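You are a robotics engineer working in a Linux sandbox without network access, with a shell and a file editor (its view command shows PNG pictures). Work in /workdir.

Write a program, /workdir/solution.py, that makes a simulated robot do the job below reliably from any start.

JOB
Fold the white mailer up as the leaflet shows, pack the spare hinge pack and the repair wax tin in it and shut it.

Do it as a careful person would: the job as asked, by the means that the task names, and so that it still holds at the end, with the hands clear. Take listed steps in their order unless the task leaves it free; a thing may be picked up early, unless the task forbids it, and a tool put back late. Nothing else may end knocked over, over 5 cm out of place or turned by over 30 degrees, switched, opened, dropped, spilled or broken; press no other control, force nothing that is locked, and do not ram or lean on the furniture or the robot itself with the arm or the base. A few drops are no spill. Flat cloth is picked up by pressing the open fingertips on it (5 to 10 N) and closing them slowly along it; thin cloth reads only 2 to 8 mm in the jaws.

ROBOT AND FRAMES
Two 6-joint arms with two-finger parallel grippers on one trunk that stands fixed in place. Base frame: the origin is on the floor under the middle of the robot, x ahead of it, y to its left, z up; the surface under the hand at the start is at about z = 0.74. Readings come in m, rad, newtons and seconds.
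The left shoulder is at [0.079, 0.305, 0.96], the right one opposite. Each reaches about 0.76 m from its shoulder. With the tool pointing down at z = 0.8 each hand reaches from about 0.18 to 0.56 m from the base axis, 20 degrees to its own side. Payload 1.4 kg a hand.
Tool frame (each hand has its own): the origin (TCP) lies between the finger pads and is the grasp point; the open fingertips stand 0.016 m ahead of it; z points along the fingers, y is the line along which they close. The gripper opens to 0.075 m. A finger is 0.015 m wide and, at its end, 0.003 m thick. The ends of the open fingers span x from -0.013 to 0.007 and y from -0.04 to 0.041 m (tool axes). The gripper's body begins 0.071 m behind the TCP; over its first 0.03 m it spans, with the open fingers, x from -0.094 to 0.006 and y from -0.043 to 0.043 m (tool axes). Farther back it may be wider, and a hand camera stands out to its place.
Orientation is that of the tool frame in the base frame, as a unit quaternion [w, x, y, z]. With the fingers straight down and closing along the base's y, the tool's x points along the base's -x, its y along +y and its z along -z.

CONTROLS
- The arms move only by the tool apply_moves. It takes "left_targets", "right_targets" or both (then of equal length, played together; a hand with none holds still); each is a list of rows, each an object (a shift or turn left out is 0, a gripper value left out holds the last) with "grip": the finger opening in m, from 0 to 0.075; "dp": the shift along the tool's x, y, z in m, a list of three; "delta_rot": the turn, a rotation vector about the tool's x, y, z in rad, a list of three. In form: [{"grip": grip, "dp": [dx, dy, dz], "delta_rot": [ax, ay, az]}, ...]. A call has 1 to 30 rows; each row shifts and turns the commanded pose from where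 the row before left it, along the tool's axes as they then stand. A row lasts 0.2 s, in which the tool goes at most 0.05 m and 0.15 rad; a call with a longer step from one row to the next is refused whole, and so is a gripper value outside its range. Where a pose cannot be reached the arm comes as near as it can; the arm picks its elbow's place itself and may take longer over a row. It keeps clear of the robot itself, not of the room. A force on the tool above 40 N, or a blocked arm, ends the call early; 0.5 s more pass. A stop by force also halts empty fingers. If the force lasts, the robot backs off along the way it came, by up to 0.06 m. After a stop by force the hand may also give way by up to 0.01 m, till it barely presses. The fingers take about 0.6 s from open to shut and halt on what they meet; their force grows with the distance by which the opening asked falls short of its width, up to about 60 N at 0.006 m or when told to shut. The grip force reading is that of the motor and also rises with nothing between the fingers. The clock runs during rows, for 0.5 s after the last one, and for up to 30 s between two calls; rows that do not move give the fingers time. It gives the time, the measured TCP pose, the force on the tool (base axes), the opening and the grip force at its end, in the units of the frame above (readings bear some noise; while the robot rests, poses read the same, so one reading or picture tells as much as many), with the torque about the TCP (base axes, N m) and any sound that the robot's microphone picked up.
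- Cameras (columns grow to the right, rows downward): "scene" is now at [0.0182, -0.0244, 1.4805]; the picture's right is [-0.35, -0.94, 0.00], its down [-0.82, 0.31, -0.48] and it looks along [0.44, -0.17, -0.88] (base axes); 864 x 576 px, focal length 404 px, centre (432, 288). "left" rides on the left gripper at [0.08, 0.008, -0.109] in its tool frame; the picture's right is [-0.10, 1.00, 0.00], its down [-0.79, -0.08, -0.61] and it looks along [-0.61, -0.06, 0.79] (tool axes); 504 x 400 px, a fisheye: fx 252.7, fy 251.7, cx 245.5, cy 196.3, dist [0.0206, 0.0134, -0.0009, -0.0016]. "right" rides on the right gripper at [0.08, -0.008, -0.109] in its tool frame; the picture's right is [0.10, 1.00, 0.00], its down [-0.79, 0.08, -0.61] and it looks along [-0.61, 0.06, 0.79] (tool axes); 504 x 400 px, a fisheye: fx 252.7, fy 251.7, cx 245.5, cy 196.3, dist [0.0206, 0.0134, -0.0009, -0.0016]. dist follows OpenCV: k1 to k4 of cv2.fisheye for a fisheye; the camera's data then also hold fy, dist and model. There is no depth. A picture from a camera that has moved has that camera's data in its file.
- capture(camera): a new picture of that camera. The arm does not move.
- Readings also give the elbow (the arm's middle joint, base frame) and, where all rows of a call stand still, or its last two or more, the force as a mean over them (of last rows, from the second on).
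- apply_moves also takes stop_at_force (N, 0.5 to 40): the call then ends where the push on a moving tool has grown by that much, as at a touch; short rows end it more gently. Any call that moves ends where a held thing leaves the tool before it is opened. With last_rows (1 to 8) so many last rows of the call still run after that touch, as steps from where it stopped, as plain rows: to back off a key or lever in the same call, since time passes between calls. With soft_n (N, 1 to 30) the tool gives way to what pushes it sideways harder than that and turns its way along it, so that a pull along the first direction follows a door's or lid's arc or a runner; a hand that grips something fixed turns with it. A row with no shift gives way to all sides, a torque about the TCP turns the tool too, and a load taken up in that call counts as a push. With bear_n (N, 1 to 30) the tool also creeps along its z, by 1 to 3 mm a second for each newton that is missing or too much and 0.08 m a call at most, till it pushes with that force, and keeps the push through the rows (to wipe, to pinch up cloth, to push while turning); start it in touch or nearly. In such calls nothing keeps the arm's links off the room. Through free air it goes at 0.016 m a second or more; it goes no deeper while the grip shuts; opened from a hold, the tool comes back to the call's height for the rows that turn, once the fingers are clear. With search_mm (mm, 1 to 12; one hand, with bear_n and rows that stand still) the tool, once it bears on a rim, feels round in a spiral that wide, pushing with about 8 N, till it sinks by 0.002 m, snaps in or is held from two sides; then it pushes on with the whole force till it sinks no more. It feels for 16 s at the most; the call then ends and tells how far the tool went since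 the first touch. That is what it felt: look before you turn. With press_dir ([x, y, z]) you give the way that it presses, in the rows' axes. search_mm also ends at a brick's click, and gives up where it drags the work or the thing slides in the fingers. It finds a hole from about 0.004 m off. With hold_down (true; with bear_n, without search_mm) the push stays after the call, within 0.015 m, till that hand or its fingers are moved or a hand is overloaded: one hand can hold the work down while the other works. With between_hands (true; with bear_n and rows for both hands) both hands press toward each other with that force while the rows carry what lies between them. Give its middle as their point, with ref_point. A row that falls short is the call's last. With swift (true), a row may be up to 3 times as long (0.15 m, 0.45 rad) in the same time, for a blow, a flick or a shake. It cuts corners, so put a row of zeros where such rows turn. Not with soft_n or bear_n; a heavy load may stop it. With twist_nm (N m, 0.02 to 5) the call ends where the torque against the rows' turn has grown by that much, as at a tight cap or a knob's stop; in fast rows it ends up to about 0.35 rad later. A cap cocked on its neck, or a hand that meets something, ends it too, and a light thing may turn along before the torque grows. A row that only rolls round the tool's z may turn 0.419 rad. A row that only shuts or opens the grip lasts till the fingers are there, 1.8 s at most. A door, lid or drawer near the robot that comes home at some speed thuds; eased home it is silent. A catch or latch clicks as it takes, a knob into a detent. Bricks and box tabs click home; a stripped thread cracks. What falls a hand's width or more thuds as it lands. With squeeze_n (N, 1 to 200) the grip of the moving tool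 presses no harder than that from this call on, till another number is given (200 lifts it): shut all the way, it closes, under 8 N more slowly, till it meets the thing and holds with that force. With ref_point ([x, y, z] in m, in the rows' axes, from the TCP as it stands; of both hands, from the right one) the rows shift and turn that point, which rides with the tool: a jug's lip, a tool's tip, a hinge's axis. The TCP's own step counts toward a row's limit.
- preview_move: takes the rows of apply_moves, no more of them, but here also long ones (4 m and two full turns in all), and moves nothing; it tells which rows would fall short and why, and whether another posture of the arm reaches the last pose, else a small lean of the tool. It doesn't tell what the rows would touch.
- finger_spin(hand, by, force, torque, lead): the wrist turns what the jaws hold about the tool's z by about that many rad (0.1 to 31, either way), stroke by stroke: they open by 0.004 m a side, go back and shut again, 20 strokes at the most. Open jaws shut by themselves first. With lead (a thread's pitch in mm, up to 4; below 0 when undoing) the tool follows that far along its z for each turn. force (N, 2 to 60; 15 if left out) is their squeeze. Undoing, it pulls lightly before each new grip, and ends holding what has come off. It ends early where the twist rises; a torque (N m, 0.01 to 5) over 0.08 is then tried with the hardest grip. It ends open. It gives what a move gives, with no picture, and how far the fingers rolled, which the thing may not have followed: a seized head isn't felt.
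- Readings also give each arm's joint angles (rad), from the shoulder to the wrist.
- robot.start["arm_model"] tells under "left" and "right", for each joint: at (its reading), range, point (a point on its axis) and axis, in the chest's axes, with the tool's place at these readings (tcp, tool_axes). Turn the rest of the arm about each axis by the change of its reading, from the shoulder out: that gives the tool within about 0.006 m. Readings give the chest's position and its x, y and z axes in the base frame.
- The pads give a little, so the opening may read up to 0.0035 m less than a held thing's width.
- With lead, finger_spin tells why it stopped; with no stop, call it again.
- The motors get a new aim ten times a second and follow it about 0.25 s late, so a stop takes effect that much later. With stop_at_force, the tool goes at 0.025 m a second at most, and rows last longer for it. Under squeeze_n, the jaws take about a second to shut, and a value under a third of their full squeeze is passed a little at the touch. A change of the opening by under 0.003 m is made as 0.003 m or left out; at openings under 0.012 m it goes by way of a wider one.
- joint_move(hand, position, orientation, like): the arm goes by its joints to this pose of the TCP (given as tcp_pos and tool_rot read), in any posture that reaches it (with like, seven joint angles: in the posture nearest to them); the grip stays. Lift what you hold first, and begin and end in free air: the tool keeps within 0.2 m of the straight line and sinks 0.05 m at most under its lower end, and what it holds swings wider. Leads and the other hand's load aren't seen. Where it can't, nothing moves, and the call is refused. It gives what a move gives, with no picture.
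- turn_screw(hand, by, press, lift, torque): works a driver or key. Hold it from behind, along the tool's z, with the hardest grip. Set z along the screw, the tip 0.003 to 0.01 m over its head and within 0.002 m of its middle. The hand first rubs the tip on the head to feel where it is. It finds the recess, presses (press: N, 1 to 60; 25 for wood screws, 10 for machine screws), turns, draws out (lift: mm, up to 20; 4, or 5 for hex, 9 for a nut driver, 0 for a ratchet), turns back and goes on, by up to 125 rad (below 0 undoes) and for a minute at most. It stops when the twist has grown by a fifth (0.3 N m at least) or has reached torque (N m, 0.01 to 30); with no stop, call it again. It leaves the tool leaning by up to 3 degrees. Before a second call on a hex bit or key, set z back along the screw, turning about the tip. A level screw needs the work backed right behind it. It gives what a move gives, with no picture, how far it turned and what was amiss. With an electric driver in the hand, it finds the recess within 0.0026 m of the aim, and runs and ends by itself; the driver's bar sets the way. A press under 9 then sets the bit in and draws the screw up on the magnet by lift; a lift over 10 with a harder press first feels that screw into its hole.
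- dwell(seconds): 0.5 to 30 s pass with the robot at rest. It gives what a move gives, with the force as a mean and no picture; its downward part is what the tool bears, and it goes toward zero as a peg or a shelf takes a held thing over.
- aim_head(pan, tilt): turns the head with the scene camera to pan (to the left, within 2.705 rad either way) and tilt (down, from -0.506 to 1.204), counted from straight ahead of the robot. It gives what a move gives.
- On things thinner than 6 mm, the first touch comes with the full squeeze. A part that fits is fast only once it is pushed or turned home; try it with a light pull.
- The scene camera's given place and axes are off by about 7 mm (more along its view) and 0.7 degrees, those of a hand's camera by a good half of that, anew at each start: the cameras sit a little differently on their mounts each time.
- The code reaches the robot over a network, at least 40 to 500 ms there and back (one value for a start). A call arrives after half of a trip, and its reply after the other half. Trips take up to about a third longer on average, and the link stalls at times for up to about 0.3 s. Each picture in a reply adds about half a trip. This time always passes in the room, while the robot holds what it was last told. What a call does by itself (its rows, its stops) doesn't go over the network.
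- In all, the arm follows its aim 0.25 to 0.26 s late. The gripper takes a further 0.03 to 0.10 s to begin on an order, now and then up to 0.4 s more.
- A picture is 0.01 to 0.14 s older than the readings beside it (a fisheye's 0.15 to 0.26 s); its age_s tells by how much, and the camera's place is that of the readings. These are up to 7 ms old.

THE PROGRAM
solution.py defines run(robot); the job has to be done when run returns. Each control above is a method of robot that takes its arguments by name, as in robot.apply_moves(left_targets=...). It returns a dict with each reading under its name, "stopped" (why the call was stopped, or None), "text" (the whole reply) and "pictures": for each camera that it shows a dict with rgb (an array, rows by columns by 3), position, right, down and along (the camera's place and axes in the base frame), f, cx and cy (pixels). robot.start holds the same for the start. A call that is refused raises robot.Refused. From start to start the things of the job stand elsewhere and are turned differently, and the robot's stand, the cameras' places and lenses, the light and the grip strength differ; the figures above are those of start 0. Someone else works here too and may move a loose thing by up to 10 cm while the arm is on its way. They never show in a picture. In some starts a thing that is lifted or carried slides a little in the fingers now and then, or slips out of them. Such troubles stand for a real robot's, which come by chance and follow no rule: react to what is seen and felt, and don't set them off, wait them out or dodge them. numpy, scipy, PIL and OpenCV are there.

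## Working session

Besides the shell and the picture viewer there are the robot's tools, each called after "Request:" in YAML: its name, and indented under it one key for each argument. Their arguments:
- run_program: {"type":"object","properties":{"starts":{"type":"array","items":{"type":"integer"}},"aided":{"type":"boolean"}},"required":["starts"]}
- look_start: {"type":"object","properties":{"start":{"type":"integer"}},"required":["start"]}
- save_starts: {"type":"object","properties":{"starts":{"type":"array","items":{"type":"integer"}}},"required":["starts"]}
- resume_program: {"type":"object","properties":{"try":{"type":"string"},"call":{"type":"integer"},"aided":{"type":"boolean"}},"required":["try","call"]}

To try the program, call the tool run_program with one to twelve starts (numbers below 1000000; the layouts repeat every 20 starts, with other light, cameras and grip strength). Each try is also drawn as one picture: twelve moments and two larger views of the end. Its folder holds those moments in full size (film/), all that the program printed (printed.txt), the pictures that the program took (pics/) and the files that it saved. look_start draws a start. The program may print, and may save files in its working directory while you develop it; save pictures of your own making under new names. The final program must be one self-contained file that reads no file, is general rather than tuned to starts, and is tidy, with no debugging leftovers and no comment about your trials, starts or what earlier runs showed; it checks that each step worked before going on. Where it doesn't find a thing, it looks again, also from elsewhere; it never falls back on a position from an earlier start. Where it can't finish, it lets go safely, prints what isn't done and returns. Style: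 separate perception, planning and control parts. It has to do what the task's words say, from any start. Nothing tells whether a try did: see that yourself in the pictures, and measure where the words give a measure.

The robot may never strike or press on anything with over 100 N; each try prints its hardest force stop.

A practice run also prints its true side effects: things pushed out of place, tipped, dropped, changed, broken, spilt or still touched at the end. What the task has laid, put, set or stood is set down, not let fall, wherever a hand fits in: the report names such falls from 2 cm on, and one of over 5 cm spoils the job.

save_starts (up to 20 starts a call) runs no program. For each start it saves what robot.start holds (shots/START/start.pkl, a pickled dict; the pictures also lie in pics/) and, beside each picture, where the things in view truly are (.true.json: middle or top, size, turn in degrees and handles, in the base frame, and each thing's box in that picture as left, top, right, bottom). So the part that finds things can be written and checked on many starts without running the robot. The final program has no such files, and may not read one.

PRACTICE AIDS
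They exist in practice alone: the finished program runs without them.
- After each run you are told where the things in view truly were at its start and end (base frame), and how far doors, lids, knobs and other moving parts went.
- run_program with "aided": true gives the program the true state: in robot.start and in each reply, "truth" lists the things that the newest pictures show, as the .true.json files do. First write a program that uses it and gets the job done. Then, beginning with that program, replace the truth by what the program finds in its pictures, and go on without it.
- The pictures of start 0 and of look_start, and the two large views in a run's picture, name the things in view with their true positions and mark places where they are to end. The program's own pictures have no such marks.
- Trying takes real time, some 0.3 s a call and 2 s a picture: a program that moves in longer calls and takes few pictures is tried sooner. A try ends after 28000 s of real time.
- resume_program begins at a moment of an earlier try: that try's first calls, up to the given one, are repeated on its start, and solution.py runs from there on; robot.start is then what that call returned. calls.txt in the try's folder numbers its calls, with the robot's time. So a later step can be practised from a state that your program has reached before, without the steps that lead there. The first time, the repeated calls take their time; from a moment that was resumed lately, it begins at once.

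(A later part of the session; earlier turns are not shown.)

View /workdir/tmp/m.png

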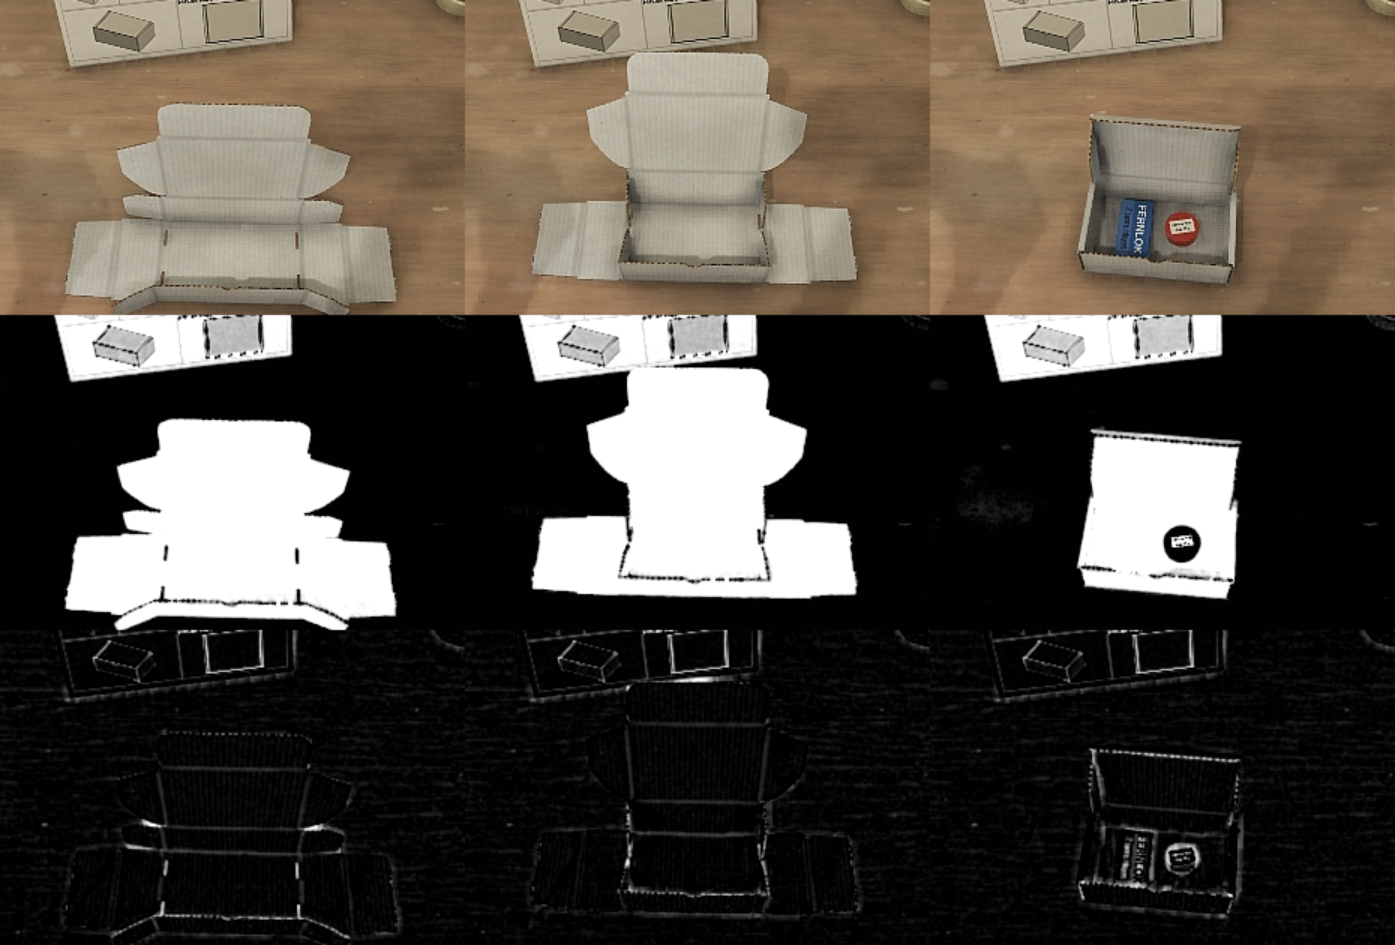

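View /workdir/tmp/m2.png

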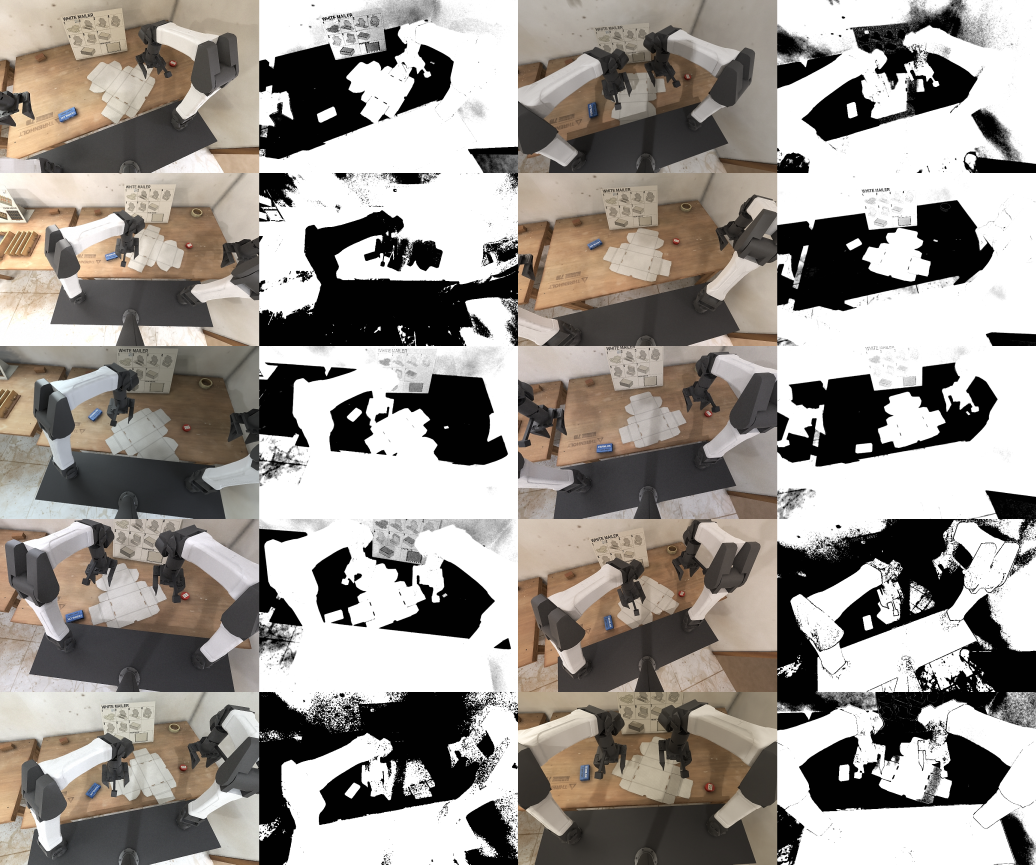

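```bash
cd /workdir && ls && wc -l src/*.py fx.py gx.py px.py ex.py hx.py mock.py body.py && cat build.sh p.sh q.sh
```

```text
__pycache__
body.py
build.sh
ctl.py
dev.py
dry.py
ex.py
fit.py
fx.py
gx.py
hx.py
last.sh
lib.py
mock.py
mont.py
p.sh
pics
plot.py
px.py
q.sh
runs
shots
solution.py
src
start0
tmp
  109 src/a_geometry.py
   83 src/b_arm.py
   90 src/c_mailer.py
  195 src/d_perception.py
  217 src/e_control.py
   89 src/f_planning.py
  134 src/g_job.py
   55 fx.py
  188 gx.py
   81 px.py
   67 ex.py
   53 hx.py
   32 mock.py
   28 body.py
 1421 total
cat /workdir/src/[a-z]_*.py > /workdir/lib.py
for d in $(./last.sh ${1:-1}); do echo "== $d"; tr -s ' ' < $d/printed.txt; done
sh p.sh $1 | sed -E 's/ [lr][fb]e=[0-9]+\??(\([0-9]+\))?//g; s/ [lr]o=[0-9]+\??(\([0-9]+\))?//g' | sed -E "s, [lr]i=[0-9]+\??,,g; s, [lr]t=(8[5-9]|90)\??,,g"
```

```bash
cd /workdir && cat src/a_geometry.py src/b_arm.py src/c_mailer.py
```

```text
"""Fold a roll-end mailer from its flat blank, pack two things in it and shut it.

Parts: geometry, arm model, mailer model, perception, control, planning, job.
Lengths are in metres, except on the mailer itself, where they are in millimetres.
"""
import re
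from dataclasses import dataclass, field, replace

import cv2
import numpy as np
from scipy.ndimage import gaussian_filter, map_coordinates

BENCH = 0.74
SIDES = {"right": 1, "left": -1}
OTHER = {"right": "left", "left": "right"}


class Trouble(Exception):
    """A step could not be done."""


# ------------------------------------------------------------------ geometry

def unit(v):
    v = np.asarray(v, float)
    return v / np.linalg.norm(v, axis=-1, keepdims=True)


def turn(vector):
    """Rotation matrix of a rotation vector."""
    return cv2.Rodrigues(np.asarray(vector, float))[0]


def turn_vector(rotation):
    skew = (rotation - rotation.T)[[2, 0, 1], [1, 2, 0]] / 2
    if np.trace(rotation) > 2.99:
        return skew
    return cv2.Rodrigues(np.ascontiguousarray(rotation))[0].ravel()


def pose(rotation=np.eye(3), place=(0, 0, 0)):
    m = np.eye(4)
    m[:3, :3], m[:3, 3] = rotation, place
    return m


def inverse(m):
    return pose(m[:3, :3].T, -m[:3, :3].T @ m[:3, 3])


def carry(m, points):
    return np.asarray(points) @ m[:3, :3].T + m[:3, 3]


def nudge(six):
    """Pose from a shift and a rotation vector."""
    return pose(turn(six[3:6]), six[:3])


def difference(a, b):
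    """The shift and rotation vector, in a's axes, that lead from a to b."""
    step = inverse(a) @ b
    return np.r_[step[:3, 3], turn_vector(step[:3, :3])]


def on_bench(x, y, yaw):
    return pose(turn([0, 0, yaw]), [x, y, BENCH])


def yaw_of(m):
    return np.arctan2(m[1, 0], m[0, 0])


def wrap(angle, period=2 * np.pi):
    return (angle + period / 2) % period - period / 2


def axes(z, x):
    """Rotation whose z axis is z and whose x axis is as near to x as it can be."""
    z = unit(z)
    y = unit(np.cross(z, x))
    return np.column_stack([np.cross(y, z), y, z])


def from_quaternion(q):
    q = unit(q) * (1 if q[0] >= 0 else -1)
    return turn(q[1:] * 2 / np.sinc(np.arccos(min(q[0], 1)) / np.pi))


def to_quaternion(rotation):
    vector = turn_vector(rotation)
    angle = np.linalg.norm(vector)
    return np.r_[np.cos(angle / 2), vector * np.sinc(angle / 2 / np.pi) / 2]


def cos(degrees):
    return np.cos(np.radians(degrees))


def sin(degrees):
    return np.sin(np.radians(degrees))


def slopes(function, x, step=1e-5):
    """Value of a function and its derivatives, one per last index."""
    value = function(x)
    return value, np.stack([(function(x + step * e) - value) / step for e in np.eye(len(x))], -1)


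# ----------------------------------------------------------------- arm model

TIP = np.array([-0.003, 0, 0.016])
JOINT_LOW = np.array([-2.58, -1.536, 0.035, -1.536, 0.035, -2.059])
JOINT_HIGH = np.array([3.0, 2.059, 3.054, 1.536, 3.107, 2.059])
BACKLASH = np.array([2.9, 1.5, 0, 1.6, 2.3, 2.6]) * 1e-3
SAG = np.array([0, 3.1, -2.0, 12.8, 21, -5]) * 1e-3
FLIP = np.diag([-1.0, 1.0, -1.0])


class Arm:
    """Kinematics of one arm, with the errors between its readings and its true pose.

    errors holds six joint offsets, the shoulder's displacement and the hand camera's.
    """
    USUAL = np.r_[np.zeros(10), -0.012, np.zeros(7)]
    SPREAD = np.r_[0.008, 0.005, 0.008, 0.055, 0.03, 0.04,
                   0.018, 0.012, 0.005, 0.003, 0.005, 0.012,
                   0.003, 0.003, 0.007, 0.005, 0.005, 0.005]

    def __init__(self, name):
        self.sign = SIDES[name]
        self.shoulder = np.array([0.06, -0.3 * self.sign, 0.96])
        self.errors = self.USUAL.copy()

    def links(self, q):
        """Tool pose, and a point on each joint's axis with that axis."""
        s, quarter = self.sign, np.pi / 2
        upper = pose(turn([0, 0, s * q[0]]), self.shoulder) @ pose(turn([0, q[1], 0]), [0.02, 0, 0])
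        fore = upper @ pose(turn([0, q[2] - quarter, 0]), [0, 0, 0.264])
        wrist = fore @ pose(turn([0, q[3] - quarter, 0]), [0.245, 0, 0.06])
        hand = wrist @ pose(turn([-s * (q[4] - quarter), 0, 0]), [0, 0, -0.074])
        tool = hand @ pose(turn([0, 0, -s * q[5]])) @ pose(FLIP, [-0.044, 0, -0.166])
        points = np.array([self.shoulder] + [m[:3, 3] for m in (upper, fore, wrist, hand, hand)])
        pitch = upper[:3, 1]
        return tool, points, np.array([[0, 0, s], pitch, pitch, pitch, -s * wrist[:3, 0], -s * hand[:3, 2]])

    def tool(self, q):
        return self.links(q)[0]

    def joints(self, tool):
        """Joint angles for a tool pose, or None beyond the arm's length."""
        s, rotation = self.sign, tool[:3, :3] @ FLIP
        hand = tool[:3, 3] + rotation @ [0.044, 0, 0.166] - self.shoulder
        heading = np.arctan2(hand[1], hand[0])
        m = turn([0, 0, -heading]) @ rotation
        pitch = np.arctan2(m[0, 2], m[2, 2])
        out, up = np.hypot(*hand[:2]) - 0.02 + 0.074 * np.sin(pitch), hand[2] + 0.074 * np.cos(pitch)
        upper, fore = 0.264, np.hypot(0.245, 0.06)
        cosine = (out ** 2 + up ** 2 - upper ** 2 - fore ** 2) / (2 * upper * fore)
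        if abs(cosine) > 0.985:
            return None
        bend = np.arccos(cosine)
        lift = np.arctan2(out, up) - np.arctan2(fore * np.sin(bend), upper + fore * np.cos(bend))
        elbow = bend + np.arctan2(0.06, 0.245)
        return np.array([s * heading, lift, elbow, pitch - lift - elbow + np.pi,
                         np.pi / 2 + s * np.arcsin(np.clip(m[1, 2], -1, 1)), -s * np.arctan2(m[1, 0], m[1, 1])])

    def levers(self, q, at):
        """How the tool's point 'at' moves with each joint (6 x 3)."""
        tool, points, directions = self.links(q)
        return np.cross(directions, carry(tool, at) - points)

    def weight_torques(self, q):
        return -10 * self.levers(q, [-0.03, 0, -0.13])[:, 2]

    def shoulder_error(self, errors):
        return pose(place=self.shoulder) @ nudge(errors[6:12]) @ pose(place=-self.shoulder)

    def true_tool(self, q, ways=0, errors=None):
        """Where the tool truly is at readings q, which the joints came to in the given ways."""
        errors = self.errors if errors is None else errors
        return self.shoulder_error(errors) @ self.tool(q + errors[:6] - BACKLASH * ways + SAG * self.weight_torques(q))

    def readings_for(self, tool, margin=0.02):
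        """The joint readings at which the tool is truly at this pose, or None if there are none."""
        q = self.joints(inverse(self.shoulder_error(self.errors)) @ tool)
        if q is None:
            return None
        q = q - self.errors[:6] - SAG * self.weight_torques(q)
        return q if np.all((q > JOINT_LOW + margin) & (q < JOINT_HIGH - margin)) else None


# -------------------------------------------------------------- mailer model

CARD = 3.0
BLANK_MIDDLE = np.array([0, 0.055, 0])


@dataclass
class Panel:
    """A panel of the flat blank: its crease lies 'crease' along the way 'out' from the base's middle.

    corners runs anticlockwise; cuts lists the free edges, with the card on their left.
    """
    parent: str
    out: tuple
    crease: float
    corners: list
    cuts: list

    def flipped(self, x, y, parent):
        def flip(points):
            return [(x * a, y * b) for a, b in points][::x * y]
        return Panel(parent, (x * self.out[0], y * self.out[1]), self.crease,
                     flip(self.corners), [flip(cut) for cut in self.cuts])


def blank_panels():
    def box(x0, y0, x1, y1):
        return [(x0, y0), (x1, y0), (x1, y1), (x0, y1)]

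    slots = [cut for x in (-102.3, 102.3) for y in (-35, 35)
             for cut in ([(x - 2.2, y - 13), (x - 2.2, y + 13)], [(x + 2.2, y + 13), (x + 2.2, y - 13)])]
    tuck = [(92.6, 262), (92.6, 297), (87.7, 312.6), (73, 319.7), (-73, 319.7), (-87.7, 312.6), (-92.6, 297), (-92.6, 262)]
    wing = [(99, 134), (116, 140.6), (128, 150.7), (141, 167.3), (153.5, 189.3), (153.5, 235), (99, 254.4)]
    ear = [(107, 70.3), (165, 70.3), (168.1, 74), (168.1, 114), (143.5, 127.6), (107, 130.4)]
    inner = [(180, -64.1), (244.3, -61.4), (244.3, 61.4), (180, 64.1)]
    panels = {
        "base": Panel("", (0, 0), 0, box(-108.3, -66.4, 108.3, 66.4), slots),
        "front": Panel("base", (0, -1), 66.4, box(-106, -132.4, 106, -66.4),
                       [[(-105, -132.4), (-12, -132.4)], [(12, -132.4), (105, -132.4)]]),
        "back": Panel("base", (0, 1), 66.4, box(-106, 66.4, 106, 131.4), []),
        "lid": Panel("back", (0, 1), 131.4, box(-98, 131.4, 98, 260.8), []),
        "tuck": Panel("lid", (0, 1), 260.8, tuck, [tuck]),
    }
    for side, s in SIDES.items():
        panels[side + " wing"] = Panel("", (1, 0), 97, wing, [wing[1:]]).flipped(s, 1, "lid")
        for wall, w in (("front", -1), ("back", 1)):
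            panels[f"{side} {wall} ear"] = Panel("", (1, 0), 104.8, ear, [ear[2:]]).flipped(s, w, wall)
        panels[side + " outer"] = Panel("", (1, 0), 108.3, box(108.3, -68.4, 173.3, 68.4), []).flipped(s, 1, "base")
        panels[side + " top"] = Panel("", (1, 0), 173.3, box(173.3, -64, 180, 64), []).flipped(s, 1, side + " outer")
        cuts = [inner[:2] + [(244.3, -51)], [(244.3, -20), (244.3, 20)], [(244.3, 51)] + inner[2:]]
        panels[side + " inner"] = Panel("", (1, 0), 180, inner, cuts).flipped(s, 1, side + " top")
    return panels


PANELS = blank_panels()


def panel_poses(angles):
    """What each panel's fold (degrees, by name) does to its flat coordinates (mm)."""
    poses = {"base": np.eye(4)}
    for name, panel in PANELS.items():
        if panel.parent:
            x, y = panel.out
            rotation = turn(np.radians(angles.get(name, 0)) * np.array([y, -x, 0]))
            pivot = np.array([x * panel.crease, y * panel.crease, CARD / 2])
            poses[name] = poses[panel.parent] @ pose(rotation, pivot - rotation @ pivot)
    return poses


def cut_samples(panel, step=5):
    """Points along a panel's free edges, each with the way out of the card."""
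    points, outward = [], []
    for cut in panel.cuts:
        for a, b in zip(np.array(cut[:-1], float), np.array(cut[1:], float)):
            count = max(1, int(np.linalg.norm(b - a) / step))
            along = unit(b - a)
            points += [[*(a + (b - a) * (i + 0.5) / count), CARD] for i in range(count)]
            outward += [[along[1], -along[0], 0]] * count
    return np.reshape(points, (-1, 3)), np.reshape(outward, (-1, 3))


def flat_edges():
    """Points of the flat blank's outline (m), each with its two neighbours: along the edge and outside."""
    points, outward = (np.vstack(part) for part in zip(*map(cut_samples, PANELS.values())))
    return np.stack([points, points + np.cross([0, 0, 1], outward), points + outward]) / 1000


OUTLINE = flat_edges()
```

```bash
cd /workdir && cat src/d_perception.py
```

```text
# ---------------------------------------------------------------- perception

class Picture:
    """A camera's picture with its lens; 'place' is the camera's pose."""

    def __init__(self, shot):
        self.rgb = np.asarray(shot["rgb"])
        self.place = pose(axes(shot["along"], shot["right"]), shot["position"])
        self.focal = np.array([shot["f"], shot.get("fy", shot["f"])])
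        self.centre = np.array([shot["cx"], shot["cy"]])
        self.fisheye = shot["dist"] if shot.get("model") == "fisheye" else None
        # White card stands out best from wood and from its own brown cut edges in blue.
        self.blue = gaussian_filter(self.rgb[..., 2].astype(float), 0.7) + 25

    def pixels(self, points, place=None):
        p = carry(inverse(self.place if place is None else place), points)
        if self.fisheye is None:
            return self.centre + self.focal * p[..., :2] / np.maximum(p[..., 2:], 1e-3)
        radius = np.linalg.norm(p[..., :2], axis=-1, keepdims=True) + 1e-12
        angle = np.arctan2(radius, p[..., 2:])
        bent = angle * np.polyval([*self.fisheye[::-1], 1], np.minimum(angle, 1.6) ** 2)
        return self.centre + self.focal * p[..., :2] * bent / radius

    def shows(self, pixels):
        inside = np.all((pixels > 4) & (pixels < np.array(self.blue.shape[::-1]) - 5), axis=-1)
        return inside if self.fisheye is None else inside & (np.linalg.norm(pixels - self.centre, axis=-1) < 265)

    def sample(self, pixels):
        return map_coordinates(self.blue, [pixels[..., 1], pixels[..., 0]], order=1, mode="nearest")

    def tint(self):
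        """The light's colour, judged from the bright, nearly grey parts of the picture."""
        rgb = self.rgb[::3, ::3].reshape(-1, 3).astype(float) + 1
        grey = rgb[(rgb.min(axis=1) > 0.72 * rgb.max(axis=1)) & (rgb.max(axis=1) < 250) & (rgb.min(axis=1) > 70)]
        return np.median(grey / grey.mean(axis=1, keepdims=True), axis=0) if len(grey) > 200 else np.ones(3)

    def from_above(self, xs, ys, height):
        """The picture as it would lie on a level plane; rows follow xs and columns ys."""
        x, y = np.meshgrid(xs, ys, indexing="ij")
        pixels = self.pixels(np.stack([x, y, np.full_like(x, height)], -1)).astype(np.float32)
        return cv2.remap(cv2.GaussianBlur(self.rgb, (0, 0), 0.6), pixels, None, cv2.INTER_LINEAR)


def edge_normals(pixels):
    """Outward unit normals of projected edges, and how many pixels a millimetre along them takes."""
    along = pixels[1] - pixels[0]
    normals = unit(along[:, ::-1] * [1, -1] + 1e-12)
    normals *= np.where(np.sum(normals * (pixels[2] - pixels[0]), axis=1) < 0, -1, 1)[:, None]
    return normals, np.linalg.norm(along, axis=1)


def nearest_steps(picture, pixels, normals, width):
    """How far along each normal the picture steps from bright to dark, and how surely."""
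    offsets = np.arange(-3 * width - 2, 3 * width + 2.1, 0.5)
    level = picture.sample(pixels[:, None] + offsets[:, None] * normals[:, None])
    inner, outer, offsets = level[:, :-4], level[:, 4:], offsets[2:-2]
    step = np.clip(np.log(inner / outer) - 0.08, 0, 0.5) * (inner - outer) / np.percentile(picture.blue[::4, ::4], 90)
    weight = np.abs(step) ** 1.5 * np.exp(-0.5 * (offsets / width) ** 2)
    total = weight.sum(axis=1)
    return weight @ offsets / (total + 1e-9), total / (total + 0.02) * picture.shows(pixels)


@dataclass
class Fit:
    values: np.ndarray
    information: np.ndarray
    matched: np.ndarray


def fit_edges(picture, project, spread, widths):
    """Find the values, near zero, for which project(values) lays a model's edges on the picture's."""
    values, prior = np.zeros(len(spread)), np.diag(np.asarray(spread, float) ** -2)
    for width in widths:
        pixels, moves = slopes(project, values)
        normals, scale = edge_normals(pixels)
        found, trust = nearest_steps(picture, pixels[0], normals, width)
        rows = np.einsum("ni,nij->nj", normals, moves[0])
        left = found
        for _ in range(4):
            weight = trust * np.minimum(1, scale / 0.8) / (1 + (left / (0.7 * width)) ** 2) / width ** 2
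            information = rows.T @ (weight[:, None] * rows) + prior
            change = np.linalg.solve(information, rows.T @ (weight * found) - prior @ values)
            left = found - rows @ change
        values = values + change
    return Fit(values, information, (trust > 0.3) & (np.abs(left) < 1))


def search_blank(picture):
    """Rough pose of the flat blank: the place and turn at which its outline meets the most edges."""
    cell, half = 0.004, 72
    xs, ys = np.arange(-0.15, 0.95, cell), np.arange(-0.75, 0.75, cell)
    level = np.log(picture.from_above(xs, ys, BENCH)[..., 2].astype(np.float32) + 25)
    gradient = np.dstack(np.gradient(gaussian_filter(level, 1.0)))
    gradient /= np.linalg.norm(gradient, axis=2, keepdims=True) + 0.03
    gradient = cv2.GaussianBlur(gradient, (0, 0), 1.0)
    best = (-np.inf, None)
    for yaw in np.radians(np.arange(0, 360, 2.5)):
        points = (OUTLINE - BLANK_MIDDLE) @ turn([0, 0, yaw]).T
        rows, columns = np.round(points[0, :, :2] / cell + half).astype(int).T
        template = np.zeros((2 * half + 1, 2 * half + 1, 2), np.float32)
        np.add.at(template, (rows, columns), unit(points[0] - points[2])[:, :2])
        _, score, _, (column, row) = cv2.minMaxLoc(cv2.matchTemplate(gradient, template, cv2.TM_CCORR))
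        if score > best[0]:
            best = (score, on_bench(xs[row + half], ys[column + half], yaw) @ pose(place=-BLANK_MIDDLE))
    return best[1]


def camera_over_blank(picture, guess, widths):
    """A camera's pose in the flat blank's frame, with the fit that gave it."""
    fit = fit_edges(picture, lambda v: picture.pixels(OUTLINE, guess @ nudge(v)), [0.015] * 3 + [0.08] * 3, widths)
    return guess @ nudge(fit.values), fit


def locate_blank(picture):
    """The flat blank's pose on the bench and the head camera's true pose, or None if it isn't seen."""
    rough = search_blank(picture)
    camera, fit = camera_over_blank(picture, inverse(rough) @ picture.place, (5, 3.5, 2.5, 1.5, 1, 1))
    if fit.matched.mean() < 0.5:
        return None
    middle = carry(picture.place @ inverse(camera), BLANK_MIDDLE)
    yaw = yaw_of(picture.place @ inverse(camera))
    blank = on_bench(*middle[:2], yaw) @ pose(place=-BLANK_MIDDLE)
    return blank, blank @ camera


@dataclass
class HandView:
    """A hand camera's picture of the flat blank, with the arm's state."""
    picture: Picture
    q: np.ndarray
    ways: np.ndarray


def calibrate_arm(arm, views, blank):
    """Set the arm's errors so that they explain where its camera truly was. Returns the views used."""
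    def camera(view, errors):
        mount = inverse(arm.tool(view.q)) @ view.picture.place @ nudge(errors[12:])
        return inverse(blank) @ arm.true_tool(view.q, view.ways, errors) @ mount

    floor = np.diag([5e-4] * 3 + [1.2e-3] * 3) ** 2
    prior = np.diag(Arm.SPREAD ** -2)
    for widths in ((14, 10, 7, 5, 3.5, 2.5, 1.5, 1), (4, 2.5, 1.5, 1, 1)):
        seen = [(view, *camera_over_blank(view.picture, camera(view, arm.errors), widths)) for view in views]
        seen = [(view, found, np.linalg.inv(0.1 * np.linalg.inv(fit.information) + floor))
                for view, found, fit in seen if fit.matched.sum() > 50]
        agreeing = 0
        for tolerance in (3000, 300, 60, 30):
            system, pull, agreeing = prior, prior @ (Arm.USUAL - arm.errors), 0
            for view, found, weight in seen:
                off, rows = slopes(lambda e: difference(found, camera(view, e)), arm.errors)
                cost = off @ weight @ off
                agreeing += cost < 60
                weight = weight / (1 + cost / tolerance)
                system, pull = system + rows.T @ weight @ rows, pull - rows.T @ weight @ off
            arm.errors = arm.errors + np.linalg.solve(system, pull)
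    return agreeing


@dataclass
class Thing:
    """A thing to be packed: its size (m), its colour's channel and how much that stands out."""
    name: str
    hand: str
    size: tuple
    channel: int
    contrast: float


PACK = Thing("spare hinge pack", "left", (0.100, 0.052, 0.021), 2, 0.15)
TIN = Thing("repair wax tin", "right", (0.052, 0.052, 0.019), 0, 0.42)


def find_thing(picture, thing, floor=BENCH, near=None):
    """Pose of the middle of the thing's underside, x along its length, or None if it isn't wholly seen."""
    cell = 0.001
    low, high = ((0.12, -0.75), (0.85, 0.75)) if near is None else (near[:2] - 0.16, near[:2] + 0.16)
    xs, ys = (np.arange(a, b, cell) for a, b in zip(low, high))
    colour = picture.from_above(xs, ys, floor + thing.size[2] / 2).astype(np.float32)
    level = np.log(colour / picture.tint() + 12)
    excess = level[..., thing.channel] - np.delete(level, thing.channel, axis=2).max(axis=2)
    mask = cv2.morphologyEx((excess > thing.contrast).astype(np.uint8), cv2.MORPH_OPEN, np.ones((3, 3)))
    # A label may cut the colour into pieces.
    count, blobs = cv2.connectedComponents(cv2.dilate(mask, np.ones((25, 25))))
    best = (0.05 * thing.contrast * np.prod(thing.size[:2]) / cell ** 2, None)
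    for blob in range(1, count):
        inside = (blobs == blob) & (mask > 0)
        strength = np.clip(excess[inside] - 1.3 * thing.contrast, 0, None).sum()
        (column, row), (a, b), angle = cv2.minAreaRect(cv2.findNonZero(inside.astype(np.uint8)))
        spare = np.array([max(a, b), min(a, b)]) * cell - thing.size[:2]
        if strength > best[0] and np.all((spare > -0.008) & (spare < 0.035)):
            yaw = np.radians(90 - angle if a > b else -angle)
            best = strength, pose(turn([0, 0, yaw]), [xs[0] + row * cell, ys[0] + column * cell, floor])
    return best[1]
```

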